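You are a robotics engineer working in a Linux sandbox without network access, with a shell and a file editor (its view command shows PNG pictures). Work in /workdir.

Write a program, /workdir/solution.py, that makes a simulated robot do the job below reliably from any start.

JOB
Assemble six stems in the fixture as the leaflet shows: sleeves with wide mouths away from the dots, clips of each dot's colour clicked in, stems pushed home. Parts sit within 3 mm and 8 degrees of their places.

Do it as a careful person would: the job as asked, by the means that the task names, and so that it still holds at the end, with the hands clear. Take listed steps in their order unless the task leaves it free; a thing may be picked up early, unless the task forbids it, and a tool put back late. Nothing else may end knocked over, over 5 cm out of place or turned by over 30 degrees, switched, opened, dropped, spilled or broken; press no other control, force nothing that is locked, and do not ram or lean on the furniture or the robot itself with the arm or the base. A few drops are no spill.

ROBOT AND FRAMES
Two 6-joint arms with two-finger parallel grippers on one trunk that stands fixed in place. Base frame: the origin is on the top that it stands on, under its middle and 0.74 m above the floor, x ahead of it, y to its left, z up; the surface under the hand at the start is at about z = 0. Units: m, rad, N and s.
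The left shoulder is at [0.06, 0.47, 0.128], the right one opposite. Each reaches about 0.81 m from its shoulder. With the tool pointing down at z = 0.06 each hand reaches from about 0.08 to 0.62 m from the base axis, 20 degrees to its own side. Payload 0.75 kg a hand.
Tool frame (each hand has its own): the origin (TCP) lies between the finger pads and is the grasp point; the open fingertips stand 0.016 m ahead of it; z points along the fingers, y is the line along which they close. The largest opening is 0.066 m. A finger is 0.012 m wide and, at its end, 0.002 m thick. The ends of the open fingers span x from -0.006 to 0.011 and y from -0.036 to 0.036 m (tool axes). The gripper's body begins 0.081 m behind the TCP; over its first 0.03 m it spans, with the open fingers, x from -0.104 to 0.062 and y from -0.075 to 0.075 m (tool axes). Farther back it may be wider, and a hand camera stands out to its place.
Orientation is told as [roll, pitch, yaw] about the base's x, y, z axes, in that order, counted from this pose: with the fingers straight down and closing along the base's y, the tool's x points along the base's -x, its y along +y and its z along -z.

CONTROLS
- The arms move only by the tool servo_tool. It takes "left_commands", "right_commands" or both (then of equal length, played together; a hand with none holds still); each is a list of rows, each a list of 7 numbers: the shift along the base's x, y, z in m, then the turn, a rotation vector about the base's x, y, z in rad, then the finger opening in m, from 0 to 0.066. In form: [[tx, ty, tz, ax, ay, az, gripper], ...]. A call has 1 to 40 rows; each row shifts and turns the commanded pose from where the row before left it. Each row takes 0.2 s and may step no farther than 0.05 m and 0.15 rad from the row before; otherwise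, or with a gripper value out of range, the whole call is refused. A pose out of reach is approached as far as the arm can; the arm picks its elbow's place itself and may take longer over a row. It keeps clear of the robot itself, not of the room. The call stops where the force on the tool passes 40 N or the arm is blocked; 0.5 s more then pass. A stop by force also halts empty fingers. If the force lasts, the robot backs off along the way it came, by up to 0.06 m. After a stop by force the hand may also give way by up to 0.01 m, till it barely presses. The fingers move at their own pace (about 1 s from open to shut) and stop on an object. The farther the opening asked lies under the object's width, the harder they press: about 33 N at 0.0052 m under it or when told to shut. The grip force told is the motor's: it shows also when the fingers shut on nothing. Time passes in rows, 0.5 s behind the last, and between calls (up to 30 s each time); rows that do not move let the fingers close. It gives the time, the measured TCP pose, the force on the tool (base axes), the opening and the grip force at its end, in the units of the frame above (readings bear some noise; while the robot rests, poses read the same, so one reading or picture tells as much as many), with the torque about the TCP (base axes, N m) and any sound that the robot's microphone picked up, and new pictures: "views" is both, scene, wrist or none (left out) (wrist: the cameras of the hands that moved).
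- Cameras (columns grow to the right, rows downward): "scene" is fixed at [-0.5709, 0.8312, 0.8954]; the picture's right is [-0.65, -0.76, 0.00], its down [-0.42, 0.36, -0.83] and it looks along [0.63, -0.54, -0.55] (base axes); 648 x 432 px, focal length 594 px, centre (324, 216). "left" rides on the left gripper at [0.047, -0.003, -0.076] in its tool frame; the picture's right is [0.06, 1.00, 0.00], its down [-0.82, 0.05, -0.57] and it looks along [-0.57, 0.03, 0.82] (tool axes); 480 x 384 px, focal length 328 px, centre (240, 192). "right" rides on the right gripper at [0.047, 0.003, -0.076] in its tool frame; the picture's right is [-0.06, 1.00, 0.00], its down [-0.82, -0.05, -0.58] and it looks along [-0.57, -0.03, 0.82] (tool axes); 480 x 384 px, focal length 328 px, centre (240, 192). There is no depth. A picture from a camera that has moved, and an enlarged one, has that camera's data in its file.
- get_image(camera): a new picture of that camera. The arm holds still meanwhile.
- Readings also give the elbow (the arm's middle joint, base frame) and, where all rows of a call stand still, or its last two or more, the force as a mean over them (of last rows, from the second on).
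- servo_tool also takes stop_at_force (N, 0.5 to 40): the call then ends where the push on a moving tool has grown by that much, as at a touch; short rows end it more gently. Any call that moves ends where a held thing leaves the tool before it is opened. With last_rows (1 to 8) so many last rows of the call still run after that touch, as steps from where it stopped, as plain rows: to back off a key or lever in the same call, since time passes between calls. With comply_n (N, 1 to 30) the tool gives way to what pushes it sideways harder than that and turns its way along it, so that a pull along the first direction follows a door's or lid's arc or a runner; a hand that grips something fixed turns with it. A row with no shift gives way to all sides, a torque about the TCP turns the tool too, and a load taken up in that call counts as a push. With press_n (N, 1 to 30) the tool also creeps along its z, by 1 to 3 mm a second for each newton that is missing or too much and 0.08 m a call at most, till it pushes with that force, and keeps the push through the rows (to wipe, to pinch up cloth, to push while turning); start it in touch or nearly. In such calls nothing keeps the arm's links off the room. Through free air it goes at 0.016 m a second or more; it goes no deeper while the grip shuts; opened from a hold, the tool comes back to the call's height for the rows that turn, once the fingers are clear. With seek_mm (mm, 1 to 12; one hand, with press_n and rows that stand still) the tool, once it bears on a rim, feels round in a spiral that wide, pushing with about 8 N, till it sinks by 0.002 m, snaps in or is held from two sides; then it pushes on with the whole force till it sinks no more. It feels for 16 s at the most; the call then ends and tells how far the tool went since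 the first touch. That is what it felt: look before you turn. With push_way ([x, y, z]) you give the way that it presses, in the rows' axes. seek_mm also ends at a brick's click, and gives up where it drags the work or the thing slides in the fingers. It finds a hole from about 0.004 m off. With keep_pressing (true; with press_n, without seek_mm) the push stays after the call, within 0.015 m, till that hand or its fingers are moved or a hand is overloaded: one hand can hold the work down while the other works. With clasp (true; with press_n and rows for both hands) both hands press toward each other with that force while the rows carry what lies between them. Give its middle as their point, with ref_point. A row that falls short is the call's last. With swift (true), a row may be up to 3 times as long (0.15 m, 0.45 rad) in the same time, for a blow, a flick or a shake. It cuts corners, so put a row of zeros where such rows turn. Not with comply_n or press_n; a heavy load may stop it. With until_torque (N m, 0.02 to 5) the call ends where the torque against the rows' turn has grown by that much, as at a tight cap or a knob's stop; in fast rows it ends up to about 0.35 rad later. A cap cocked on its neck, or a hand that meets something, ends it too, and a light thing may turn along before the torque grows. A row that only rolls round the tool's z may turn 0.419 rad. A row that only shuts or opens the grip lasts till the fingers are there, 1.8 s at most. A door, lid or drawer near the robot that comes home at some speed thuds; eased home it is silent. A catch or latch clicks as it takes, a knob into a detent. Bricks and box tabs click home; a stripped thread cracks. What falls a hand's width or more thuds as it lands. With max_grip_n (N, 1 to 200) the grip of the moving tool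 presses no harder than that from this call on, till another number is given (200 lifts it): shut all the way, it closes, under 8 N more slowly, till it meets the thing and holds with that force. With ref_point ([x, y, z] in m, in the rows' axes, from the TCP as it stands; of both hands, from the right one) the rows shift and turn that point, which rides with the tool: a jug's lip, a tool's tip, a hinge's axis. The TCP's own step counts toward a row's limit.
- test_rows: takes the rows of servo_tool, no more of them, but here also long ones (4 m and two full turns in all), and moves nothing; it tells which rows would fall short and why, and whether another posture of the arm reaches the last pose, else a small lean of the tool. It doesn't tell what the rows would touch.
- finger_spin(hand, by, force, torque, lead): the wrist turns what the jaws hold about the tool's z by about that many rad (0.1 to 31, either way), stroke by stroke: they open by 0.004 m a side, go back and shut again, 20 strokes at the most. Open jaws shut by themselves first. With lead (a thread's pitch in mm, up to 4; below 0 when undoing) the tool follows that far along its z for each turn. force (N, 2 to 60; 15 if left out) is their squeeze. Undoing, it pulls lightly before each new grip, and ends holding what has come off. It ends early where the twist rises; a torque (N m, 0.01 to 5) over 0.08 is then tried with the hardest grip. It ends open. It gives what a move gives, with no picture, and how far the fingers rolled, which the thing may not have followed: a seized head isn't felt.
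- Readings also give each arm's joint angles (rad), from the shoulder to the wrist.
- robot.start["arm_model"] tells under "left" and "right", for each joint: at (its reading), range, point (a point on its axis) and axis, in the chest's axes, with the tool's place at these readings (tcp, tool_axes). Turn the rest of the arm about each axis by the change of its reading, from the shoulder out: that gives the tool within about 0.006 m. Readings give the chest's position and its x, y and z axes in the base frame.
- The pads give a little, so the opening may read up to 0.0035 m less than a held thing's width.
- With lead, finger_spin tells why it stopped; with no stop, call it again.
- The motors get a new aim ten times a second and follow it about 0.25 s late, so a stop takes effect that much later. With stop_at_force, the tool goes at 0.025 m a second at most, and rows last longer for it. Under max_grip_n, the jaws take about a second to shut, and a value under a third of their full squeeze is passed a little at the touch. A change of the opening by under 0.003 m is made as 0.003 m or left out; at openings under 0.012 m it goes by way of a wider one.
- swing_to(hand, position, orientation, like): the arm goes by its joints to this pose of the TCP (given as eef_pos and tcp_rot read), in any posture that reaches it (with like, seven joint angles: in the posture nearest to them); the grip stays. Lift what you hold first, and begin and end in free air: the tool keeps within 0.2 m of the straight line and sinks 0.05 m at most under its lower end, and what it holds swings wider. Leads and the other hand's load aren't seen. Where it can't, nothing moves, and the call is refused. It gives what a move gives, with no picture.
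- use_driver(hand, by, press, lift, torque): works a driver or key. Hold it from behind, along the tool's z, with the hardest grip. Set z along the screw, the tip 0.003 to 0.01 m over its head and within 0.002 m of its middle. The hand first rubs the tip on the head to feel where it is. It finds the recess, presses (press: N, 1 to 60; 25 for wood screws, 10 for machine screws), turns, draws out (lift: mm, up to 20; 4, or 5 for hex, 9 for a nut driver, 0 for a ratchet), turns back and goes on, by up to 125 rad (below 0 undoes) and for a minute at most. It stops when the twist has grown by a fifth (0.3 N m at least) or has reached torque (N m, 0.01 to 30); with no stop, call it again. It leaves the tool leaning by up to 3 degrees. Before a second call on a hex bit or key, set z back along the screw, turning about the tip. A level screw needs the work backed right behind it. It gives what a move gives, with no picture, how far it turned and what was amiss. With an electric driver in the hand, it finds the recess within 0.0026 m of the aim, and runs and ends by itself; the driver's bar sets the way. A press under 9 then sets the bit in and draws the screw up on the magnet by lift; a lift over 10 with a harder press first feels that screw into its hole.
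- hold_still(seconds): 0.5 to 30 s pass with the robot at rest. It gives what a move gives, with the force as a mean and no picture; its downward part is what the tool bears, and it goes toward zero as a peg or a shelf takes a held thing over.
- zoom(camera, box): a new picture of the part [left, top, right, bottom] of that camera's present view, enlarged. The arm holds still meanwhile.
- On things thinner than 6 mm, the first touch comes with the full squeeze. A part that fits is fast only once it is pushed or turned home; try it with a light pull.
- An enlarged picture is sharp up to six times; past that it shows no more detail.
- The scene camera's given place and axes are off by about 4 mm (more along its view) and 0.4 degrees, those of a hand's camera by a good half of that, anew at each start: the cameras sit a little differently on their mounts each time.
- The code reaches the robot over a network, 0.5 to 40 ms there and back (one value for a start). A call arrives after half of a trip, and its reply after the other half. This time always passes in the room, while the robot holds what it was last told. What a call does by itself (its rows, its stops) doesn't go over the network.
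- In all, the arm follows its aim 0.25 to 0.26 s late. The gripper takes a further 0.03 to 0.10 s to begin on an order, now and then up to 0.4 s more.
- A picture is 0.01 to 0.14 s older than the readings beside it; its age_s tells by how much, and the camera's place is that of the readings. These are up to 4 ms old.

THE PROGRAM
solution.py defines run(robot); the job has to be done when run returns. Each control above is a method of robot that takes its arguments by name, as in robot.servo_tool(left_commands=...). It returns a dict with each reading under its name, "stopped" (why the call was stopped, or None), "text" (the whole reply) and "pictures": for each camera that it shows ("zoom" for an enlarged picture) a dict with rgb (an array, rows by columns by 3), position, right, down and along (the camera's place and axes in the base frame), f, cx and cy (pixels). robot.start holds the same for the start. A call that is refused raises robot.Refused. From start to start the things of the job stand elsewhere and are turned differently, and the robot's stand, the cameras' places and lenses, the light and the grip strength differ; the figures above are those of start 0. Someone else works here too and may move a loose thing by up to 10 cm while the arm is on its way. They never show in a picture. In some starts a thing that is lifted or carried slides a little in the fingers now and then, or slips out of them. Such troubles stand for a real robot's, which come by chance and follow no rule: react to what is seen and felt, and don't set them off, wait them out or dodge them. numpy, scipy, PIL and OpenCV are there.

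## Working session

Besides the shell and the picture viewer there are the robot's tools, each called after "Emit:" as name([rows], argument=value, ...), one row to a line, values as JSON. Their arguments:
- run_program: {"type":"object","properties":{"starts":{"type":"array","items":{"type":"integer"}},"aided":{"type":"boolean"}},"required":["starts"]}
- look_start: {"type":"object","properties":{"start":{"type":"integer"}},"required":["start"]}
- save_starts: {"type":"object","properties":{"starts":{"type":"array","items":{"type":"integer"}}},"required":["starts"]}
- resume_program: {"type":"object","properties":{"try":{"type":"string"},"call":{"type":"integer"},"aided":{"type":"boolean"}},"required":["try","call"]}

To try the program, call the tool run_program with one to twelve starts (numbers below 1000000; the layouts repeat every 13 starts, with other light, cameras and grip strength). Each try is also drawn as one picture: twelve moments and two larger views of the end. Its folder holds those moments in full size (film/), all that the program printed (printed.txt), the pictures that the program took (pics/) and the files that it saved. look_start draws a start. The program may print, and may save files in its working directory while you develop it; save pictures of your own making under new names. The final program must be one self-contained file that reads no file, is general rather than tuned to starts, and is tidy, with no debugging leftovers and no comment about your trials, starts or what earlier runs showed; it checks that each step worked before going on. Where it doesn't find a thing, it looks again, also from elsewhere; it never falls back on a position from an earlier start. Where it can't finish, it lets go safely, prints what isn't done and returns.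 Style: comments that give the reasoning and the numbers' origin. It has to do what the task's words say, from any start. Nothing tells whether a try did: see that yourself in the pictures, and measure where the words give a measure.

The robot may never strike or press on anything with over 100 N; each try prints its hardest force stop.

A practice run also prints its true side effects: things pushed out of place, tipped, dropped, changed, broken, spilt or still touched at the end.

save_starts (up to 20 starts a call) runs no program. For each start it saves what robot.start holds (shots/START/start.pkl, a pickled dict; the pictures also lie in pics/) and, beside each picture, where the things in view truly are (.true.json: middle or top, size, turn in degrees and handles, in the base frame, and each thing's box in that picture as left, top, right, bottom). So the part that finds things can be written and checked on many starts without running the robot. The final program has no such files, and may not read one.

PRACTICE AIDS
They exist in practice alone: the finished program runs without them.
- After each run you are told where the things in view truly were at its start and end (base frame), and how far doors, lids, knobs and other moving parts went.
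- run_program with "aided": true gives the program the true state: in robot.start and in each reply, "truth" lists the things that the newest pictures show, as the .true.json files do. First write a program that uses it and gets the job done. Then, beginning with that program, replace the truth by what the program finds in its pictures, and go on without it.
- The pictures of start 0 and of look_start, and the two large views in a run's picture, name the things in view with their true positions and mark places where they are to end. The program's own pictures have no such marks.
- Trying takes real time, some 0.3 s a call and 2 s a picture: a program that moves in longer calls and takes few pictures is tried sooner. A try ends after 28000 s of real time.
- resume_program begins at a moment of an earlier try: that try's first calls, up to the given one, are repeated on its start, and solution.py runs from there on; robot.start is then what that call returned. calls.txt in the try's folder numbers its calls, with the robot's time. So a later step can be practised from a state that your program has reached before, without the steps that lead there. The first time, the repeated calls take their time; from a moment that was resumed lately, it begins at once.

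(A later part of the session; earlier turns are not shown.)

```bash
cd /workdir; ls; ls dev runs | head -100; wc -l dev/*.py; cat dev/mk.sh
```

```text
__pycache__
dev
dev_022
dev_027
pics
runs
shots
solution.py
start0
tmp
dev:
col.py
err0.py
err1.py
fing0.py
fingfit.py
fixfit.py
fk0.py
hooks.py
kin0.py
lag.py
leaf.py
mk.sh
p1_geom.py
p2_vision.py
p3_shapes.py
p4_arm.py
p5_plan.py
p6_job.py
parts.py
raw.py
rematch.py
shapefit.py
stiff.py
t_body.py
t_find.py
t_fix.py
t_plan.py
t_room.py
vis0.py
x1.py
x10.py
x11.py
x2.py
x3.py
x4.py
x5.py
x6.py
x7.py
x8.py
x9.py

runs:
002_start7
003_start7
004_start7
005_start7
006_start7
007_start7
008_start7
009_start7
010_start7
011_start7
012_start7
013_start7
014_start7
015_start7
016_start7
017_start7
018_start7
019_start7
020_start7
021_start7
022_start7
023_start7
024_start7
025_start0
025_start2
025_start20
026_start7
027_start2
027_start5
027_start7
027_start8
028_start5
029_start5
030_start5
030_start8
    30 dev/col.py
    13 dev/err0.py
    26 dev/err1.py
    13 dev/fing0.py
    23 dev/fingfit.py
    89 dev/fixfit.py
    20 dev/fk0.py
   139 dev/hooks.py
    15 dev/kin0.py
    17 dev/lag.py
    17 dev/leaf.py
   165 dev/p1_geom.py
   234 dev/p2_vision.py
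   152 dev/p3_shapes.py
   325 dev/p4_arm.py
   303 dev/p5_plan.py
   532 dev/p6_job.py
    69 dev/parts.py
    15 dev/raw.py
    14 dev/rematch.py
    38 dev/shapefit.py
    16 dev/stiff.py
    14 dev/t_body.py
    20 dev/t_find.py
    11 dev/t_fix.py
    42 dev/t_plan.py
    15 dev/t_room.py
    59 dev/vis0.py
    31 dev/x1.py
    16 dev/x10.py
    23 dev/x11.py
    13 dev/x2.py
    62 dev/x3.py
    15 dev/x4.py
    16 dev/x5.py
    57 dev/x6.py
    15 dev/x7.py
    16 dev/x8.py
    11 dev/x9.py
  2701 total
#!/bin/bash
cd /workdir; cat dev/p1_geom.py dev/p2_vision.py dev/p3_shapes.py dev/p4_arm.py dev/p5_plan.py dev/p6_job.py $(for f in "$@"; do echo dev/$f.py; done) > solution.py; python3 -m py_compile solution.py
```

```bash
cd /workdir; cat dev/p1_geom.py dev/p2_vision.py
```

```text
from collections import namedtuple
from itertools import product

import cv2
import numpy as np
from scipy.linalg import block_diag
from scipy.spatial.transform import Rotation

# ----------------------------------------------------------------------------- poses
# Lengths are in mm throughout; only the calls to the robot use metres. A pose is a
# 4 x 4 matrix, a twist is [shift in mm, rotation vector in rad].

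DEG = np.pi / 180
DOWN = np.diag([-1.0, 1.0, -1.0])       # the tool's axes at roll = pitch = yaw = 0


def pose(R=None, p=(0, 0, 0)):
    T = np.eye(4)
    T[:3, 3] = p
    if R is not None:
        T[:3, :3] = R
    return T


def shift(x=0.0, y=0.0, z=0.0):
    return pose(None, (x, y, z))


def turn(x=0.0, y=0.0, z=0.0):
    return pose(cv2.Rodrigues(np.array([x, y, z], float))[0])


def inv(T):
    return pose(T[:3, :3].T, -T[:3, :3].T @ T[:3, 3])


def apply(T, points):
    return np.asarray(points, float) @ T[:3, :3].T + T[:3, 3]


def rotvec(T):
    return Rotation.from_matrix(T[:3, :3]).as_rotvec()


def twist(T):
    return np.r_[T[:3, 3], rotvec(T)]


def untwist(d):
    return shift(*d[:3]) @ turn(*d[3:])


def gap(A, B):
    """The twist in the base's axes that takes pose A to pose B."""
    return np.r_[B[:3, 3] - A[:3, 3], rotvec(B @ inv(A))]


def nudge(T, d):
    """Pose T moved by a twist in the base's axes."""
    return pose(turn(*d[3:])[:3, :3] @ T[:3, :3], T[:3, 3] + d[:3])


def heading(T):
    return np.arctan2(T[1, 0], T[0, 0])


def level(T, z=None):
    """Pose T laid flat, optionally at height z."""
    return shift(T[0, 3], T[1, 3], T[2, 3] if z is None else z) @ turn(z=heading(T))


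def spread(x, y, z, roll, pitch, yaw):
    """Standard deviations of a pose along and about its own axes, from mm and degrees."""
    return np.array([x, y, z, roll * DEG, pitch * DEG, yaw * DEG])


def norm(v):
    return float(np.linalg.norm(v))


def axes_pose(axes, p):
    U, _, V = np.linalg.svd(np.array(axes, float).T)    # the readings are rounded
    return pose(U @ V, p)


# ----------------------------------------------------------------------------- shapes

class Shape:
    """A rigid thing as the edges that show in a picture and the solids that hide them."""

    def __init__(self, colour=None):
        self.colour = colour
        self.faces = []                     # flat sides: the normal, and points with their shades
        self.marks = np.zeros((0, 6))       # points on sharp edges, with their tangents
        self.boxes = np.zeros((0, 2, 3))
        self.tubes = []                     # round bodies about x: x0, r0, x1, r1, points

    def line(self, a, b, count):
        a, b = np.array(a, float), np.array(b, float)
        points = a + np.outer((np.arange(count) + 0.5) / count, b - a)
        self._add(points, np.tile((b - a) / norm(b - a), (count, 1)))

    def chain(self, corners, counts):
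        for i, count in enumerate(counts):
            self.line(corners[i], corners[(i + 1) % len(corners)], count)

    def arc(self, centre, u, v, radius, count, start=-180, end=180):
        a = (start + (end - start) * (np.arange(count)[:, None] + 0.5) / count) * DEG
        self._add(centre + radius * (np.cos(a) * u + np.sin(a) * v), np.cos(a) * v - np.sin(a) * u)

    def ring(self, x, radius, count, half=180):
        """A circle about x, or the part of it within `half` degrees of the top."""
        self.arc(np.array([x, 0, 0]), np.array([0, 0, 1]), np.array([0, 1, 0]), radius, count, -half, half)

    def box(self, a, b):
        self.boxes = np.vstack([self.boxes, [[np.minimum(a, b), np.maximum(a, b)]]])

    def tube(self, x0, r0, x1, r1, count):
        self.tubes.append((x0, r0, x1, r1, count))

    def face(self, normal, *grids):
        """Each grid is lists of x, y and z, and the logarithm of its brightness there."""
        self.faces.append((np.array(normal), np.array([(*p, shade) for *axes, shade in grids for p in product(*axes)])))

    def _add(self, points, tangents):
        self.marks = np.vstack([self.marks, np.hstack([points, tangents])])

    def all_edges(self, eye):
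        """The sharp edges and the outlines of the round bodies as seen from the eye."""
        rows = [self.marks]
        for x0, r0, x1, r1, count in self.tubes:
            slope = (r1 - r0) / (x1 - x0)
            cosine = (r0 + slope * (eye[0] - x0)) / np.hypot(eye[1], eye[2])
            t = (np.arange(count)[:, None] + 0.5) / max(count, 1)
            for side in (-1, 1):
                a = np.arctan2(eye[2], eye[1]) + side * np.arccos(np.clip(cosine, -1, 1))
                along = np.array([1, slope * np.cos(a), slope * np.sin(a)])
                first = np.array([x0, r0 * np.cos(a), r0 * np.sin(a)])
                rows.append(np.hstack([first + t * (x1 - x0) * along, np.tile(along / norm(along), (count, 1))]))
        return np.vstack(rows)

    def edges(self, eye):
        rows = self.all_edges(eye)
        return rows[~self.hides(rows[:, :3], eye)]

    def hides(self, points, eye, margin=-0.3):
        """Which points a solid hides from the eye. Solids are grown by the margin: shrunk a
        little so as not to hide their own edges, grown to keep clear of another thing's."""
        way = eye - points
        way[np.abs(way) < 1e-6] = 1e-6
        hidden = np.zeros(len(points), bool)
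        if len(self.boxes):
            a = (self.boxes[:, 0] - margin - points[:, None]) / way[:, None]
            b = (self.boxes[:, 1] + margin - points[:, None]) / way[:, None]
            near, far = np.minimum(a, b).max(2), np.maximum(a, b).min(2)
            hidden = ((far > near) & (far > 0)).any(1)
        for x0, r0, x1, r1, _ in self.tubes:
            a = (min(x0, x1) - margin - points[:, 0]) / way[:, 0]
            b = (max(x0, x1) + margin - points[:, 0]) / way[:, 0]
            near, far = np.maximum(np.minimum(a, b), 0), np.maximum(a, b)
            closest = -(points[:, 1:] * way[:, 1:]).sum(1) / (way[:, 1:] ** 2).sum(1)
            across = points[:, 1:] + np.clip(closest, near, far)[:, None] * way[:, 1:]
            hidden |= (far > near) & (np.hypot(*across.T) < min(r0, r1) + margin)
        return hidden


# ----------------------------------------------------------------------------- pictures

FAINT = 0.03        # a slope of 3 % per pixel is half believed to be an edge: thrice the grain

# Colours as log(red / green), log(blue / green). They lie at least 0.28 apart, and a
# camera's cast shifts them by less than 0.1.
PALETTE = {"grey": (0, -0.03), "table": (-0.2, -0.22), "wood": (0.24, -0.36), "orange": (0.6, -0.66),
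           "red": (0.75, -0.1), "green": (-0.52, -0.44), "blue": (-0.33, 0.42)}


class Picture:
    """A hand camera's picture. Points given to it are in the camera's own frame."""

    def __init__(self, data):
        self.rgb = np.asarray(data["rgb"])
        self.f = data["f"]
        self.centre = np.array([data["cx"], data["cy"]]) - 0.5
        self.size = np.array(self.rgb.shape[1::-1])
        # In logarithms a contrast does not depend on how bright the light is; the offset
        # keeps the grain of dark parts from counting as contrast.
        self.log = cv2.GaussianBlur(np.log(self.rgb.astype(np.float32) + 20), (0, 0), 0.7)
        self.free = np.ones(self.rgb.shape[:2], np.uint8)
        self._maps = self._colours = None

    def project(self, points):
        return points[..., :2] / np.maximum(points[..., 2:], 1) * self.f + self.centre

    def rays(self, pixels):
        flat = (np.asarray(pixels, float) - self.centre) / self.f
        return np.concatenate([flat, np.ones_like(flat[..., :1])], -1)

    def cover(self, polygon):
        """Leave out what lies behind this polygon, and 3 px of blur round it."""
        corners = np.round(self.project(polygon)).astype(np.int32)
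        cv2.fillPoly(self.free, [corners], 0)
        cv2.polylines(self.free, [corners], True, 0, 6)

    def shows(self, pixels):
        i = np.clip(np.round(pixels).astype(int), 0, self.size - 1)
        return (i > 2).all(-1) & (i < self.size - 3).all(-1) & (self.free[i[..., 1], i[..., 0]] > 0)

    def colours(self):
        """For each pixel, the index of the nearest colour of the palette."""
        if self._colours is None:
            log = np.log(cv2.GaussianBlur(self.rgb.astype(np.float32), (0, 0), 1.0) + 10)
            tint = log[..., [0, 2]] - log[..., 1:2]
            self._colours = ((tint[:, :, None] - np.float32(list(PALETTE.values()))) ** 2).sum(3).argmin(2)
        return self._colours

    def share(self, colour, points):
        """What share of these points shows this colour; 0 if hardly any is in view."""
        pixels = self.project(points)
        u, v = np.round(pixels[self.shows(pixels)]).astype(int).T
        return float(np.mean(self.colours()[v, u] == list(PALETTE).index(colour))) if len(u) > len(points) / 4 else 0.0

    def patches(self, camera, colour, length, width, height):
        """Poses in the world, best first, where a level rectangle of this size has this
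        colour and its surroundings have not. Which end is which is left open."""
        like = self.colours() == list(PALETTE).index(colour)
        layers = np.dstack([like * self.free, self.free]).astype(np.float32)
        distance = (height - camera[2, 3]) / camera[2, 2]
        cell = max(distance / 200, min(width / 6, 5))
        count = int(2.2 * distance / cell)
        lens = np.array([[self.f, 0, self.centre[0]], [0, self.f, self.centre[1]], [0, 0, 1]])
        margin = min(0.45 * width + 2, 10)
        boxes = [(int((length + m) / cell) | 1, int((width + m) / cell) | 1) for m in (0, 2 * margin, 4 * margin)]
        found = []
        for yaw in np.linspace(0, np.pi, int(np.clip(2.5 * length / width, 16, 72)), endpoint=False):
            plane = shift(*apply(camera, (0, 0, distance))) @ turn(z=yaw) @ shift(-count * cell / 2, -count * cell / 2)
            warp = lens @ (inv(camera) @ plane)[:3, [0, 1, 3]] * [cell, cell, 1]
            flat = cv2.warpPerspective(layers, warp, (count, count), flags=cv2.WARP_INVERSE_MAP | cv2.INTER_LINEAR)
            inner, middle, outer = (cv2.boxFilter(flat, -1, box, normalize=False, borderType=cv2.BORDER_CONSTANT)
                                    for box in boxes)
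            ring, in_view = outer - middle, inner[..., 1] / np.prod(boxes[0])
            score = (inner[..., 0] / (inner[..., 1] + 1e-3) - ring[..., 0] / (ring[..., 1] + 1e-3)) * np.sqrt(np.abs(in_view))
            score = cv2.GaussianBlur(score * (in_view > 0.5), (0, 0), 0.6)
            for v, u in np.argwhere((score > 0.45) & (score >= cv2.dilate(score, np.ones(boxes[0][::-1])))):
                found.append((score[v, u], plane @ shift(u * cell, v * cell)))
        kept = []
        for _, T in sorted(found, key=lambda item: -item[0]):
            if not any((np.abs(apply(inv(other), T[:3, 3])[:2]) < (0.6 * length, width + 4)).all() for other in kept):
                kept.append(T)
        return kept

    def edge_maps(self):
        """For eight directions, how surely each pixel lies on an edge with that normal."""
        if self._maps is None:
            gx, gy = cv2.Sobel(self.log, -1, 1, 0) / 8, cv2.Sobel(self.log, -1, 0, 1) / 8
            xx, xy, yy = (gx * gx).mean(2), (gx * gy).mean(2), (gy * gy).mean(2)
            self._maps = []
            for a in np.arange(8) * np.pi / 4:
                swing = (xx - yy) / 2 * np.float32(np.cos(a)) + xy * np.float32(np.sin(a))
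                across, along = (np.sqrt(np.maximum((xx + yy) / 2 + s * swing, 0)) for s in (1, -1))
                excess = np.maximum(across - along, 0) ** 2
                self._maps.append(excess / (excess + np.float32(FAINT ** 2)) * self.free)
        return self._maps

    def nearest_edges(self, pixels, normals, sigma):
        """How far along each normal the likeliest edge lies, and how likely it is."""
        reach = np.ceil(2.5 * sigma) + 1
        steps = np.arange(-reach - 1, reach + 1.01, 0.5)
        line = pixels[:, None] + normals[:, None] * steps[:, None]
        beside = normals[:, None, ::-1] * [-1, 1]
        profile = sum(cv2.remap(self.log, (line + s * beside).astype(np.float32), None, cv2.INTER_LINEAR,
                                borderMode=cv2.BORDER_REPLICATE) for s in (-1.5, 0, 1.5)) / 3
        slope = np.sqrt((((profile[:, 4:] - profile[:, :-4]) / 2) ** 2).mean(2))
        before, here, after = slope[:, :-2], slope[:, 1:-1], slope[:, 2:]
        offsets = steps[3:-3] + 0.25 * (before - after) / np.minimum(before - 2 * here + after, -1e-9)
        peaks = (here >= before) & (here > after) & (here > FAINT / 3) & self.shows(line[:, 3:-3])
        likely = peaks * here ** 2 / (here ** 2 + FAINT ** 2) * np.exp(-0.5 * (offsets / sigma).clip(-9, 9) ** 2)
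        best = np.arange(len(pixels)), likely.argmax(1)
        return np.where(likely[best] > 0, offsets[best], 0), likely[best]


class Match:
    """Fits a shape's edges to a picture, starting from a guess of its pose in the camera.

    The guess comes with a covariance along the shape's own axes. Blockers are other things
    (shape, pose in the camera) that may hide parts of it. Afterwards `pose` is the result,
    `information` what the picture alone tells about it, `score` the share of the edges in
    view that are there, `seen` their number and `whole` their share of all that face the camera."""

    def __init__(self, picture, shape, guess, covariance, blockers=()):
        self.picture, self.shape, self.blockers = picture, shape, blockers
        self.guess, self.covariance = guess, covariance
        self.pose, self.information = guess, np.zeros((6, 6))
        self.score, self.seen, self.whole, self.merit = 0.0, 0, 0.0, -np.inf
        for start, sigma in self._starts():
            self._refine(start, sigma)

    def _unblocked(self, points):
        keep = points[:, 2] > 20
        for shape, place in self.blockers:
            keep &= ~shape.hides(apply(inv(place), points), inv(place)[:3, 3], 0.7)
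        return keep

    def _view(self, T):
        """The edge points in sight: pixels, normals, and the pixels' derivatives by a twist."""
        edges = self.shape.edges(inv(T)[:3, 3])
        edges = edges[self._unblocked(apply(T, edges[:, :3]))]
        points = apply(T, edges[:, :3])
        pixels = self.picture.project(points)
        lens = np.concatenate([np.tile(np.eye(2), (len(points), 1, 1)), -points[:, :2, None] / points[:, 2:, None]], 2)
        by_shift = lens @ T[:3, :3] * (self.picture.f / points[:, 2, None, None])
        tangents = (by_shift @ edges[:, 3:, None])[..., 0]
        normals = tangents[:, ::-1] * [1, -1] / (np.linalg.norm(tangents, axis=1, keepdims=True) + 1e-9)
        return pixels, normals, np.concatenate([by_shift, np.cross(edges[:, None, :3], by_shift)], 2)

    def _starts(self):
        """Where the guess is looser than an edge search can span, try a grid of poses within
        2.5 sigma, each at every shift in the picture, and start from the best few."""
        pixels, normals, slopes = self._view(self.guess)
        inside = self.picture.shows(pixels)
        if inside.sum() < 10:
            return []
        root = np.linalg.cholesky(self.covariance)
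        slopes = slopes[inside] @ root
        across = (normals[inside, None] @ slopes)[:, 0]
        if norm(across) / np.sqrt(len(across)) < 1.2:
            return [(self.guess, 2.0)]
        shifting = slopes.mean(0)
        others = np.linalg.svd(shifting)[2][2:].T
        _, sizes, modes = np.linalg.svd(across @ others / np.sqrt(len(across)), full_matrices=False)
        pitch = 2.0
        while np.prod(2 * np.floor(2.5 * sizes / pitch) + 1) > 130:
            pitch *= 1.1
        axes = [np.arange(-np.floor(2.5 * s / pitch), np.floor(2.5 * s / pitch) + 1) * pitch / max(s, 1e-9) for s in sizes]
        grid = np.stack(np.meshgrid(*axes), -1).reshape(-1, 4)
        grid = grid[np.linalg.norm(grid, axis=1) < 3] @ modes @ others.T
        reach = int(min(3 * np.linalg.norm(shifting, axis=1).max() + 2, 60))
        maps = [np.pad(cv2.GaussianBlur(m, (0, 0), 0.5 * pitch), 2 * reach) for m in self.picture.edge_maps()]
        moves = np.stack(np.meshgrid(*[np.arange(-reach, reach + 1)] * 2), -1) @ np.linalg.pinv(shifting).T
        found = []
        for deviation in grid:
            pixels, normals, _ = self._view(self.guess @ untwist(root @ deviation))
            kinds = np.round(np.arctan2(normals[:, 1], normals[:, 0]) * 8 / np.pi).astype(int) % 8
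            near = ((pixels > -reach) & (pixels < self.picture.size + reach - 1)).all(1)
            stride = near.sum() // 250 + 1
            votes = np.zeros(moves.shape[:2], np.float32)
            for (u, v), kind in zip(np.round(pixels[near][::stride]).astype(int) + reach, kinds[near][::stride]):
                votes += maps[kind][v:v + 2 * reach + 1, u:u + 2 * reach + 1]
            votes *= stride * np.exp(-0.01 * ((moves + deviation) ** 2).sum(2))
            best = np.unravel_index(votes.argmax(), votes.shape)
            found.append((votes[best], deviation + moves[best]))
        found.sort(key=lambda item: -item[0])
        return [(self.guess @ untwist(root @ deviation), 1.2 * pitch) for _, deviation in found[:4]]

    def _refine(self, T, first_sigma):
        """Gauss-Newton steps on the edges' offsets, with an ever narrower search."""
        # A seventh unknown is how many pixels fatter shade and blur make the thing look,
        # lest that be taken for its being nearer.
        stiffness, fat = block_diag(np.linalg.inv(self.covariance), 1 / 0.5 ** 2), 0.0
        for sigma in np.r_[np.geomspace(first_sigma, 1.0, 6), 1.0, 1.0]:
            pixels, normals, slopes = self._view(T)
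            inside = self.picture.shows(pixels)
            if inside.sum() < 10:
                return
            pixels, normals = pixels[inside], normals[inside]
            outward = np.sign(((pixels - pixels.mean(0)) * normals).sum(1))
            offsets, likely = self.picture.nearest_edges(pixels + fat * outward[:, None] * normals, normals, sigma)
            rows = np.c_[(normals[:, None] @ slopes[inside])[:, 0], outward]
            deviation, step = np.r_[twist(inv(self.guess) @ T), fat], np.zeros(7)
            # Neighbouring points err alike, so together they count as 40 at most, of 0.4 px each.
            trust = likely * min(1, 40 / len(rows)) / 0.4 ** 2
            for _ in range(3):
                weights = trust / (1 + ((offsets - rows @ step) / (0.7 * sigma)) ** 2)
                normal = rows.T * weights @ rows
                step = np.linalg.solve(normal + stiffness, rows.T @ (weights * offsets) - stiffness @ deviation)
            T, fat = T @ untwist(step[:6]), fat + step[6]
        information = normal[:6, :6] - np.outer(normal[6, :6], normal[6, :6]) / (normal[6, 6] + stiffness[6, 6])
        score = likely.mean() * self._likeness(T)
        merit = len(likely) * score ** 2 * np.exp(-0.005 * deviation @ stiffness @ deviation)
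        if merit > self.merit:
            self.pose, self.information, self.merit = T, information, merit
            self.score, self.seen, self.whole = score, len(likely), inside.mean()

    def _likeness(self, T):
        """From 0 to 1, how well the colour and the shades of the faces in sight fit. A clip's
        edges are much the same from either end, but its hollow is darker than its roller."""
        eye, samples, misfits = inv(T)[:3, 3], [], []
        for normal, face in self.shape.faces:
            points = apply(T, face[:, :3])
            pixels = self.picture.project(points)
            keep = self.picture.shows(pixels) & self._unblocked(points)
            if normal @ eye > 0.45 * norm(eye) and keep.sum() > 3:
                u, v = np.round(pixels[keep]).astype(int).T
                misfit = self.picture.log[v, u].mean(1) - face[keep, 3]
                samples += list(points[keep])
                misfits += list(misfit - misfit.mean())
        if not samples:
            return 1.0
        # Shadows and gloss alone make a misfit of about 0.15.
        return self.picture.share(self.shape.colour, np.array(samples)) / (1 + (max(np.std(misfits) - 0.15, 0) / 0.2) ** 2)
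```

```bash
cd /workdir; cat dev/p3_shapes.py dev/p4_arm.py
```

```text
# ----------------------------------------------------------------------------- the things
# All sizes are the things' own, measured in close-up pictures. The world is the fixture's
# frame: origin on the table under its middle, x along the row of bays, the dots towards -y.

PITCH = 48.0                                # from bay to bay
PLATE, BEAM, POSTS = 12.0, 29.6, 45.4       # heights of the fixture's three levels
DOT_Y, DOT_RADIUS = -72.0, 8.4
SLEEVE_AXIS = 12.5                          # above whatever a sleeve lies on
STEM_AXIS, CLIP_MIDDLE = 5.5, 3.5           # likewise
SEAT = 42.5                                 # height of a seated sleeve's axis
POCKET = 3.0                                # the pocket's middle, along the sleeve
RACK = 16.5                                 # height of the board on which the clips wait


def bay_x(bay):
    return PITCH * (bay - 2.5)


def fixture_shape():
    shape = Shape()
    shape.box((-149.5, -99.3, 0), (149.5, 67.6, PLATE))
    shape.chain([(-149.5, -99.3, PLATE), (149.5, -99.3, PLATE), (149.5, 67.6, PLATE), (-149.5, 67.6, PLATE)],
                [50, 30, 50, 30])
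    for x in map(bay_x, range(6)):
        shape.arc(np.array([x, DOT_Y, PLATE]), *np.eye(3)[:2], DOT_RADIUS, 16)
        shape.box((x - 7.9, -56, PLATE), (x + 7.9, 56, BEAM))
        for sx in (-1, 1):
            shape.line((x + sx * 7.9, -40.15, BEAM), (x + sx * 7.9, 40.15, BEAM), 16)
            for sy in (-1, 1):
                def at(across, along, z):
                    return x + sx * across, sy * along, z
                # A block under each end of the beam carries two L-shaped posts.
                shape.box(at(0, 40.15, PLATE), at(19.4, 56, BEAM))
                shape.box(at(15.15, 40.15, PLATE), at(19.4, 56, POSTS))
                shape.box(at(11.95, 51.7, PLATE), at(19.4, 56, POSTS))
                outline = [(19.4, 56), (11.95, 56), (11.95, 51.7), (15.15, 51.7), (15.15, 40.15), (19.4, 40.15)]
                shape.chain([at(a, b, POSTS) for a, b in outline], [3, 1, 1, 4, 1, 6])
                shape.chain([at(0, 56, PLATE), at(19.4, 56, PLATE), at(19.4, 56, POSTS)], [4, 6])
                shape.chain([at(7.9, 40.15, PLATE), at(19.4, 40.15, PLATE), at(19.4, 40.15, POSTS)], [2, 6])
                shape.chain([at(0, 56, BEAM), at(11.95, 56, BEAM), at(11.95, 56, POSTS)], [3, 3])
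                shape.line(at(7.9, 40.15, BEAM), at(15.15, 40.15, BEAM), 2)
    return shape


def sleeve_shape():
    """x runs from the wide mouth to the narrow one, and the clip's pocket faces up."""
    shape = Shape("grey")
    wide, waist, narrow, rib = 13.4, 11.65, 11.95, 13.4
    near, far, floor, rails = -6.5, 12.4, 8.7, 10.85        # the pocket
    for end, radius, mouth in ((-1, wide, 9.5), (1, narrow, 8.0)):
        shape.tube(end * 51, radius - 1.3, end * 49.7, radius, 1)
        shape.ring(end * 49.7, radius, 24)
        shape.ring(end * 51, radius - 1.3, 24)
        shape.ring(end * 51, mouth, 20)
    shape.tube(-49.7, wide, -11.15, wide, 14)
    shape.tube(-11.15, waist, near, waist, 2)
    shape.tube(far, waist, 24, waist, 0)
    shape.tube(24, narrow, 49.7, narrow, 10)
    shape.ring(-11.15, wide, 30)
    shape.ring(-11.15, waist, 24)
    for a, b in ((14.55, 17.1), (21.3, 23.95)):
        shape.tube(a, rib, b, rib, 0)
        shape.ring(a, rib, 28)
        shape.ring(b, rib, 28)
    shape.box((near, -8, -8), (far, 8, floor))
    for x in (near, far):
        shape.ring(x, waist, 6, 30)
        shape.line((x, -6.4, floor), (x, 6.4, floor), 5)
    for s in (-1, 1):
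        for a, b in ((-13.9, -11.3), (14.55, 17.1), (21.3, 23.95)):     # lugs at the sides
            shape.box((a, 0, -3.3), (b, s * 16.55, 3.3))
            for z in (-3.3, 3.3):
                shape.chain([(a, s * 13, z), (a, s * 16.55, z), (b, s * 16.55, z), (b, s * 13, z)], [2, 2, 2])
            for x in (a, b):
                shape.line((x, s * 16.55, 3.3), (x, s * 16.55, -3.3), 2)
        shape.box((near, s * 6.4, 0), (far, s * 8.2, rails))
        shape.chain([(near, s * 6.4, rails), (far, s * 6.4, rails), (far, s * 8.2, rails), (near, s * 8.2, rails)],
                    [8, 1, 8, 1])
        shape.line((near, s * 6.4, floor), (far, s * 6.4, floor), 6)
    return shape


def stem_shape():
    """x runs from the forked head to the tip; the fork's slot is upright."""
    shape = Shape("orange")
    profile = [(108, 2.7), (106, 4.5), (-68.8, 4.5), (-72.3, 7.0), (-75.9, 5.8), (-85.0, 5.8)]
    for a, b, count in zip(profile, profile[1:], (2, 45, 2, 2, 4)):
        shape.tube(*a, *b, count)
    shape.ring(108, 2.7, 10)
    shape.ring(106, 4.5, 12)
    shape.ring(-72.3, 7.0, 8, 90)
    for a, b, y0, y1, z, counts in ((-85.0, -92.9, -8.2, 8.2, 5.0, [2, 6, 2, 6]),       # the collar
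                                    (-92.9, -108, 2.9, 7.25, 4.8, [5, 2, 5]),           # the prongs
                                    (-92.9, -108, -2.9, -7.25, 4.8, [5, 2, 5])):
        shape.box((a, y0, -z), (b, y1, z))
        for s in (-1, 1):
            shape.chain([(a, y0, s * z), (b, y0, s * z), (b, y1, s * z), (a, y1, s * z)], counts)
        for y in (y0, y1):
            shape.line((b, y, -z), (b, y, z), 3)
    return shape


def clip_shape(colour):
    """Two rails with a back wall and a floor; the roller sits between them at +x."""
    shape = Shape(colour)
    x, y, z, inner, back, roller = 8.5, 5.4, 3.5, 3.7, -5.4, 1.6
    shape.box((-x, -y, -z), (back, y, z))
    shape.box((-x, -y, -z), (roller, y, -1.5))
    shape.box((roller, -y, -1), (7, y, 1))
    shape.line((back, -inner, z), (back, inner, z), 5)
    shape.line((7, -inner, 0), (7, inner, 0), 4)
    for level_z in (1, -z):
        shape.line((roller, -inner, level_z), (roller, inner, level_z), 5)
    for s in (-1, 1):
        shape.box((-x, s * inner, -z), (x, s * y, z))
        shape.line((-x, -y, s * z), (-x, y, s * z), 7)
        shape.chain([(-x, s * y, z), (-x, s * y, -z), (x, s * y, -z), (x, s * y, z)], [4, 10, 4, 10])
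        shape.chain([(roller, s * inner, -z), (x, s * inner, -z), (x, s * inner, z), (back, s * inner, z)], [4, 4, 8])
        shape.face((0, s, 0), ((-7, -3.5, 0, 3.5, 7), [s * y], (-2, 0, 2), 0))
    rails, between = ((-7, -2.5, 2.5, 7), (-4.5, 4.5)), (-2, 0, 2)
    shape.face((0, 0, 1), (*rails, [z], 0), ([-7.2], between, [z], 0), ((-3.5, -2, -0.5), between, [2], -0.55),
               ((3.3, 4.8), (-1.8, 1.8), [2.3], -0.05))
    shape.face((0, 0, -1), (*rails, [-z], 0), ((-7, -4.5, -2, 0), between, [-z], 0), ((3.8, 5.3), (-1.8, 1.8), [-2], -0.2))
    shape.face((-1, 0, 0), ([-x], (-3.5, 0, 3.5), (-2, 0, 2), 0))
    return shape


def leaflet_shape():
    """The origin is the middle of its foot; it leans back by 30 degrees."""
    shape = Shape()
    shape.chain([(0, 210, 0), (151, 210, 263), (151, -210, 263), (0, -210, 0)], [40] * 4)
    return shape


def finger_shape(opening):
    """The fingers' sharp outlines in the hand's frame."""
    shape = Shape()
    for s in (-1, 1):
        y = opening / 2
        shape.chain([(-22.97, s * (y + 5.03), -50), (-4.97, s * y, 0), (4.97, s * y, 0), (4.97, s * (y + 1.78), 0),
                     (9.92, s * (y + 13), -25)], [25, 10, 2, 16])
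    return shape


def finger_shadows(opening):
    """Two polygons in the hand's frame that cover all that the camera sees of the fingers."""
    outline = np.array([(-30, 7, -70), (-5, 0, 0), (5, 0, 0), (5, 1.8, 0), (14, 21, -44), (15, 70, -44), (-30, 70, -70)])
    return [(outline + (0, opening / 2, 0)) * (1, s, 1) for s in (-1, 1)]


FIXTURE, LEAFLET = fixture_shape(), leaflet_shape()

# ----------------------------------------------------------------------------- the arms
# The hand's frame has the tool's axes, with its origin between the fingertips.

FINGERTIPS = shift(3.8, 0, 16)
MOUNTS = {      # the cameras in the hand's frame, from the robot's description
    "left": shift(43.2, -2.76, -91.5) @ turn(*np.array([-28.1, -26.43, 83.63]) * DEG),
    "right": shift(43.2, 2.76, -91.5) @ turn(*np.array([-26.86, -28.55, 90.23]) * DEG)}
JOINTS = [0, 1, 3, 4, 5, 6]     # of the seven readings; the third is a dummy
SWING = (-1.13, 1.35)           # rad; beyond these test_rows says that the arm would meet the body

GAINS = np.array([80, 230, 230, 50, 50, 26]) * 1e3   # N mm / rad; the joints' stiffness
SLACK = np.array([4, 12, 8, 1.5, 3, 4]) * 1e-3      # rad; most of each joint's dead band by friction

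# The readings are off by several degrees and millimetres. A Kalman filter learns why from
# every picture of a known thing. Its parts, with their standard deviations beforehand:
OFFSETS, SAG, WRIST, STAND, LOCAL = slice(0, 6), slice(6, 8), slice(8, 14), slice(14, 20), slice(20, 26)
DOUBT = np.r_[np.array([1.5, 1, 1, 2.5, 2.5, 2.5]) * DEG,    # each joint's zero
              np.array([1.0, 1.0]) * DEG,                    # shoulder and elbow at full stretch
              spread(2, 2, 2, 1, 1, 1),                      # the hand on its wrist
              spread(1, 1, 2, 0.1, 0.1, 0.1),                # the arm's base in the world
              spread(0.6, 0.6, 0.8, 0.15, 0.15, 0.15)]       # the rest, which varies with posture

ENOUGH = 0.45       # a thing that is there scores 0.55 or more, a chance fit under 0.4

Sighting = namedtuple("Sighting", "pose score whole merit state doubt")


class Mishap(Exception):
    """A step did not go as planned; it may be tried again."""


def hand_pose(x=0.0, y=0.0, z=0.0, yaw=0.0, pitch=0.0, roll=0.0):
    """Fingers down, the camera looking along `yaw`; a positive pitch tips its view down."""
    return shift(x, y, z) @ turn(z=yaw) @ turn(y=pitch) @ turn(x=roll) @ pose(DOWN)


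def split(step, pace):
    """A twist as rows of at most `pace` mm; none if it is next to nothing."""
    count = int(np.ceil(max(norm(step[:3]) / pace, norm(step[3:]) / 0.1) - 1e-3))
    return [step / max(count, 1)] * count


class Arm:
    def __init__(self, robot, side):
        self.robot, self.side = robot, side
        model, chest = robot.start["arm_model"][side], np.array(robot.start["chest position"])
        self.axes = np.array([np.array(model["axis"][j]) / norm(model["axis"][j]) for j in JOINTS])
        self.pivots = (np.array(model["point"])[JOINTS] + chest) * 1000
        self.limits = np.vstack([SWING, np.array(model["range"])[JOINTS[1:]]])
        self.home_q = np.array(model["at"])[JOINTS]
        self.home = axes_pose(model["tool_axes"], (np.array(model["tcp"]) + chest) * 1000)
        self.wrist = apply(inv(self.home @ FINGERTIPS), self.pivots[4])     # in the hand's frame
        self.mount = MOUNTS[side]
        self.lens = None                    # any whole picture of this camera
        self.base = np.eye(4)               # the robot's base frame in the world
        self.state, self.doubt = np.zeros(26), np.diag(DOUBT ** 2)
        self.opening = 66.0                 # as last ordered
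        self.q = self.home_q
        self.lead = np.zeros(6)             # how far each joint's aim is ahead of the joint
        self.load = None                    # the part between the fingers,
        self.held = self.grasp = None       # its pose in the hand's frame, how it was taken,
        self.troubles = 0                   # and the mishaps since
        self.sounds = ""
        self._note(robot.start)

    # ---- where the hand is

    def _note(self, reply):
        side = self.side
        q = np.array(reply[side + "_joint angles"])[JOINTS]
        # What the model can't explain fades over about half a radian of joint travel.
        keep = np.ones(26)
        keep[LOCAL] = np.exp(-norm(q - self.q) / 0.6)
        self.state = self.state * keep
        self.doubt = self.doubt * np.outer(keep, keep) + np.diag((1 - keep ** 2) * DOUBT ** 2)
        self.q = q
        R = Rotation.from_euler("xyz", reply[side + "_tcp_rot"]).as_matrix() @ DOWN
        # The pose is read more finely than the joints, so the difference is carried along.
        self.finer = gap(self._chain(q)[0], pose(R, np.array(reply[side + "_eef_pos"]) * 1000))
        self.width = reply[side + "_gripper_width"] * 1000
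        self.force = self.base[:3, :3] @ reply[side + "_force"]

    def _chain(self, q):
        """The tool's pose in the base frame for these joint angles, and its Jacobian."""
        R, p, axes, pivots = np.eye(3), np.zeros(3), [], []
        for axis, pivot, angle in zip(self.axes, self.pivots, q - self.home_q):
            axes.append(R @ axis)
            pivots.append(R @ pivot + p)
            R = R @ cv2.Rodrigues(axis * angle)[0]
            p = pivots[-1] - R @ pivot
        tool = pose(R, p) @ self.home
        return tool, np.vstack([np.cross(axes, tool[:3, 3] - pivots).T, np.transpose(axes)])

    def _true(self, q, state):
        """The hand's pose in the world when the joints read q."""
        bent = q + state[OFFSETS]
        bent[1:3] -= state[SAG] * self._chain(q)[1][2, 1:3] / 600      # by the weight's lever
        tool = nudge(self._chain(bent)[0], self.finer)
        return nudge(untwist(state[STAND]) @ self.base @ tool @ FINGERTIPS @ untwist(state[WRIST]), state[LOCAL])

    @property
    def hand(self):
        return self._true(self.q, self.state)

    @property
    def camera(self):
        return self.hand @ self.mount

    def links(self, q):
        """Points along the forearm in the world, from the upper arm's far corner (300 mm
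        from the shoulder, straight up when that joint reads 0) to the wrist."""
        swing = q[0] * self.axes[0, 2]
        corner = self.pivots[1] + 300 * np.r_[np.sin(q[1]) * np.array([np.cos(swing), np.sin(swing)]), np.cos(q[1])]
        return apply(self.base, np.linspace(corner, apply(self._chain(q)[0] @ FINGERTIPS, self.wrist), 6))

    def anchor(self, base, loose):
        """Move the world's origin: the robot's base frame lies at this pose in it, this surely."""
        self.base = base
        self.doubt[STAND, STAND] += np.diag(loose ** 2)

    def joints_for(self, hand, near=None):
        """The joint readings that put the hand at this pose, or None. Without `near`, the
        search starts with the elbow up and the wrist's last joint in mid range."""
        q = near
        if near is None:
            here = apply(inv(self.base) @ hand, self.wrist) - self.pivots[1]
            q = np.array([np.arctan2(here[1], here[0]) * self.axes[0, 2], 0.3, 1.5, 0, 1.35, 0])
            if not SWING[0] - 0.15 < q[0] < SWING[1] + 0.15:
                return None
            q[5] = twist(inv(self._true(q, self.state)) @ hand)[5] * np.sign(self.axes[5] @ self.home[:3, 2])
        for _ in range(25):
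            error = gap(inv(self.base) @ self._true(q, self.state) @ inv(FINGERTIPS), inv(self.base) @ hand @ inv(FINGERTIPS))
            if norm(error[:3]) < 0.03 and norm(error[3:]) < 2e-4:
                q = np.r_[q[:5], np.angle(np.exp(1j * q[5]))]
                return q if (q > self.limits[:, 0]).all() and (q < self.limits[:, 1]).all() else None
            step = np.linalg.solve(self._chain(q + self.state[OFFSETS])[1], error)
            q = q + step / max(1, np.abs(step).max() / 0.4)
            if q[2] < 0.1:      # the elbow is straight: out of reach
                return None
        return None

    # ---- looking

    def picture(self, point=None):
        """The camera's whole view, or enlarged about a point as if that were 100 mm away."""
        if point is None:
            picture = Picture(self.robot.get_image(camera=self.side)["pictures"][self.side])
        else:
            point = apply(inv(self.camera), point)
            half = self.lens.size / 2 / np.clip(point[2] / 100, 1.1, 5)
            middle = np.clip(self.lens.project(point), half, self.lens.size - half)
            box = [int(round(edge)) for edge in (*(middle - half), *(middle + half))]
            picture = Picture(self.robot.zoom(camera=self.side, box=box)["pictures"]["zoom"])
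        for polygon in finger_shadows(self.width):
            picture.cover(apply(inv(self.mount), polygon))
        return picture

    def find_mount(self):
        """The camera sits a little differently each time; the open fingers show how."""
        picture = self.lens = Picture(self.robot.get_image(camera=self.side)["pictures"][self.side])
        match = Match(picture, finger_shape(self.width), inv(MOUNTS[self.side]),
                      np.diag(spread(2.5, 2, 3, 0.3, 0.3, 0.3) ** 2))
        if match.score > 0.6:
            self.mount = inv(match.pose)
        return match.score > 0.6

    def sight(self, picture, shape, guess, loose, blockers=(), rest=np.eye(4)):
        """Match a thing near the guess (a pose in the world; `loose` is its spread), from
        which it stands off by `rest`. The difference is shared between the thing and the
        filter, by how unsure each is."""
        def seen(x):
            return inv(self._true(self.q, self.state + x[:26]) @ self.mount) @ guess @ untwist(x[26:]) @ rest
        expected = seen(np.zeros(32))
        slopes = np.array([twist(inv(expected) @ seen(d)) for d in np.eye(32) * 1e-4]).T / 1e-4
        doubt = block_diag(self.doubt, np.diag(loose ** 2))
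        joint = slopes @ doubt @ slopes.T + np.diag(spread(0.1, 0.1, 0.1, 0.03, 0.03, 0.03) ** 2)
        view = inv(self.camera)
        match = Match(picture, shape, expected, joint, [(s, view @ T) for s, T in blockers])
        gain, x = doubt @ slopes.T @ np.linalg.inv(joint), np.zeros(32)
        for _ in range(3):
            x = gain @ (twist(inv(seen(x)) @ match.pose) + slopes @ x)
        shrink = match.information @ np.linalg.inv(np.eye(6) + joint @ match.information)
        return Sighting(guess @ untwist(x[26:]) @ rest, match.score * (match.seen >= 25), match.whole, max(match.merit, 0),
                        self.state + x[:26], (doubt - doubt @ slopes.T @ shrink @ slopes @ doubt)[:26, :26])

    def believe(self, sighting):
        """The thing's pose in the world, or None. If it is there, the filter learns from it."""
        if sighting.score < ENOUGH:
            return None
        self.state, self.doubt = sighting.state, sighting.doubt
        self.base, self.state[STAND] = untwist(self.state[STAND]) @ self.base, 0
        return sighting.pose

    def locate(self, picture, shape, guesses, loose, blockers=()):
        return self.believe(max((self.sight(picture, shape, guess, loose, blockers) for guess in guesses), key=lambda s: s.merit))

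    def locate_held(self, picture, shape, guess, loose):
        """The same for a thing between the fingers; poses are in the hand's frame."""
        match = Match(picture, shape, inv(self.mount) @ guess, np.diag(loose ** 2))
        return self.mount @ match.pose if match.score >= ENOUGH - 0.05 and match.seen >= 20 else None

    def aimed(self, hand, point):
        """This pose slid sideways until the point shows just short of the fingertips, in the
        part of the picture that the fingers leave free (5 to 25 degrees off the hand's z)."""
        eye, ray = apply(hand, self.mount[:3, 3]), hand[:3, :3] @ (-np.tan(17 * DEG), 0, 1)
        return shift(*(point - eye - ray * (point[2] - eye[2]) / ray[2])) @ hand

    # ---- moving

    def along(self, start, goal):
        """Hand poses and joints about every 40 mm or 0.25 rad of the way that `go` takes."""
        q0, q1 = self.joints_for(start), self.joints_for(goal)
        if q0 is None or q1 is None:
            yield goal, None
            return
        count, q = int(max(norm(gap(start, goal)[:3]) / 40, np.abs(q1 - q0).max() / 0.25)) + 1, q0
        for t in np.arange(1, count + 1) / count:
            hand = pose(self._true(q0 + t * (q1 - q0), self.state)[:3, :3], start[:3, 3] + t * gap(start, goal)[:3])
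            q = self.joints_for(hand, q)
            yield hand, q

    def _steps(self, q0, q1, pace):
        """A straight line for the tool, turned as the joints would turn it, so that the
        wrist goes round the way that it can. `pace` is in mm a row."""
        first, last = self._chain(q0)[0], self._chain(q1)[0]
        count = int(max(norm(last[:3, 3] - first[:3, 3]) / pace, np.abs(q1 - q0).max() / 0.2)) + 1
        while True:
            path = [pose(self._chain(q0 + t * (q1 - q0))[0][:3, :3], first[:3, 3] + t * (last[:3, 3] - first[:3, 3]))
                    for t in np.linspace(0, 1, count + 1)]
            steps = np.array([gap(a, b) for a, b in zip(path, path[1:])])
            if np.linalg.norm(steps[:, 3:], axis=1).max() < 0.14:       # the controls allow 0.15
                return steps
            count += 1 + count // 10

    def _send(self, steps):
        """Play these steps. What the joints don't follow of them is kept in mind as lead."""
        rows = [[*map(float, step[:3] / 1000), *map(float, step[3:]), self.opening / 1000] for step in steps]
        self.lead = self.lead + np.linalg.solve(self._chain(self.q)[1], np.sum(steps, 0))
        for i in range(0, len(rows), 40):
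            before = self.q
            reply = self.robot.servo_tool(**{self.side + "_commands": rows[i:i + 40]}, views="none")
            self._note(reply)
            self.sounds += str(reply.get("heard") or "")
            self.lead -= self.q - before
            if reply["stopped"]:
                self.lead = np.zeros(6)
                raise Mishap(f"the {self.side} arm was stopped")

    def go(self, hand, pace=45.0):
        """Move by the difference between where the hand is and this pose. A joint that turns
        back first gets its dead band on top, or the hand would swerve by several mm."""
        before = self.q
        q = self.joints_for(hand, before if norm(gap(self.hand, hand)[3:]) < 0.5 else None)
        if q is None:
            raise Mishap(f"the {self.side} arm can't reach")
        steps = self._steps(before, q, pace)
        first, last = self._chain(before)[1], self._chain(q)[1]
        going, ending = (np.linalg.solve(J, step) * len(steps) for J, step in ((first, steps[0]), (last, steps[-1])))
        early = np.where(np.abs(going) > 0.002, np.sign(going) * SLACK, np.clip(self.lead, -SLACK, SLACK))
        late = np.where(np.abs(ending) > 0.02, np.sign(ending) * SLACK, early)
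        self._send([*split(first @ (early - self.lead), 25), *steps, *split(last @ (late - early), 25)])
        self.lead = np.where(np.abs(self.q - before) > 0.005, late, np.clip(self.lead, -SLACK, SLACK))
        if norm(gap(self.hand, hand)[:3]) > 30:
            raise Mishap(f"the {self.side} arm did not get there")

    def sink(self, hand, pace=4.0):
        """A short, nearly vertical move. The wrist takes out the level error by tilting the hand
        a fraction of a degree, so that the big joints with their wide dead bands need not turn back."""
        now, upright = apply(self.hand, self.wrist), apply(hand, self.wrist)
        tilt = np.cross(upright - hand[:3, 3], (now - upright) * (1, 1, 0)) / norm(self.wrist) ** 2
        self.go(nudge(hand, np.r_[0, 0, 0, tilt * min(1, 1.2 * DEG / (norm(tilt) + 1e-9))]), pace)

    def settle(self, hand, within, tries=4):
        """Soft joints with friction stop a millimetre or so off, so go again until the hand is
        close enough. `within` holds the tolerances across the table and in height."""
        for _ in range(tries):
            error = gap(self.hand, hand)
            if norm(error[:2]) < within[0] and abs(error[2]) < within[1]:
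                return
            # A height that is good enough is left alone.
            self.sink(shift(z=-error[2] * (abs(error[2]) < within[1])) @ hand, 8)

    def feel(self, way, distance, step=3.0):
        """Advance in steps until the hand lags 2.5 mm behind them, and take the lag back.
        The force readings are too full of friction to tell a light touch. True if it touched."""
        start, ordered = self.hand[:3, 3], 0.0
        while ordered < distance:
            self._send([np.r_[self.base[:3, :3].T @ way * step, 0, 0, 0]])
            ordered += step
            lag = ordered - (self.hand[:3, 3] - start) @ way
            if lag > 2.5:
                self._send([np.r_[self.base[:3, :3].T @ way * -lag, 0, 0, 0]])
                return True
        return False

    def rock(self, frame, corners):
        """Move the aim through these offsets in the frame's axes, then take off the strain."""
        way = np.diff([(0, 0, 0), *corners, (0, 0, 0)], axis=0) @ frame[:3, :3].T @ self.base[:3, :3]
        self._send([row for step in way for row in split(np.r_[step, 0, 0, 0], 3)])
        self.go(self.hand)

    def lean(self, force):
        """Push with this much more force, until the next `go`. The arm is five times softer
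        sideways than outwards, so each joint is wound up by its own share of the load."""
        J = self._chain(self.q)[1]
        force = self.base[:3, :3].T @ force
        lever = (self._chain(self.q)[0] @ FINGERTIPS)[:3, 3] - self._chain(self.q)[0][:3, 3]
        self._send(split(J @ (J.T @ np.r_[force, np.cross(lever, force)] / GAINS), 8))

    def grip(self, opening):
        """Open or shut. A row that only changes the grip lasts until the fingers are there."""
        self.opening = float(opening)
        self._send(np.zeros((1, 6)))

    def take(self, part, held, grasp):
        self.load, self.held, self.grasp, self.troubles = part, held, grasp, 0

    @property
    def holding(self):
        return self.width > 4       # half of the thinnest part

    def check_grip(self):
        if not self.holding:
            raise Mishap(f"the {self.load.kind.name} has slipped out")
```

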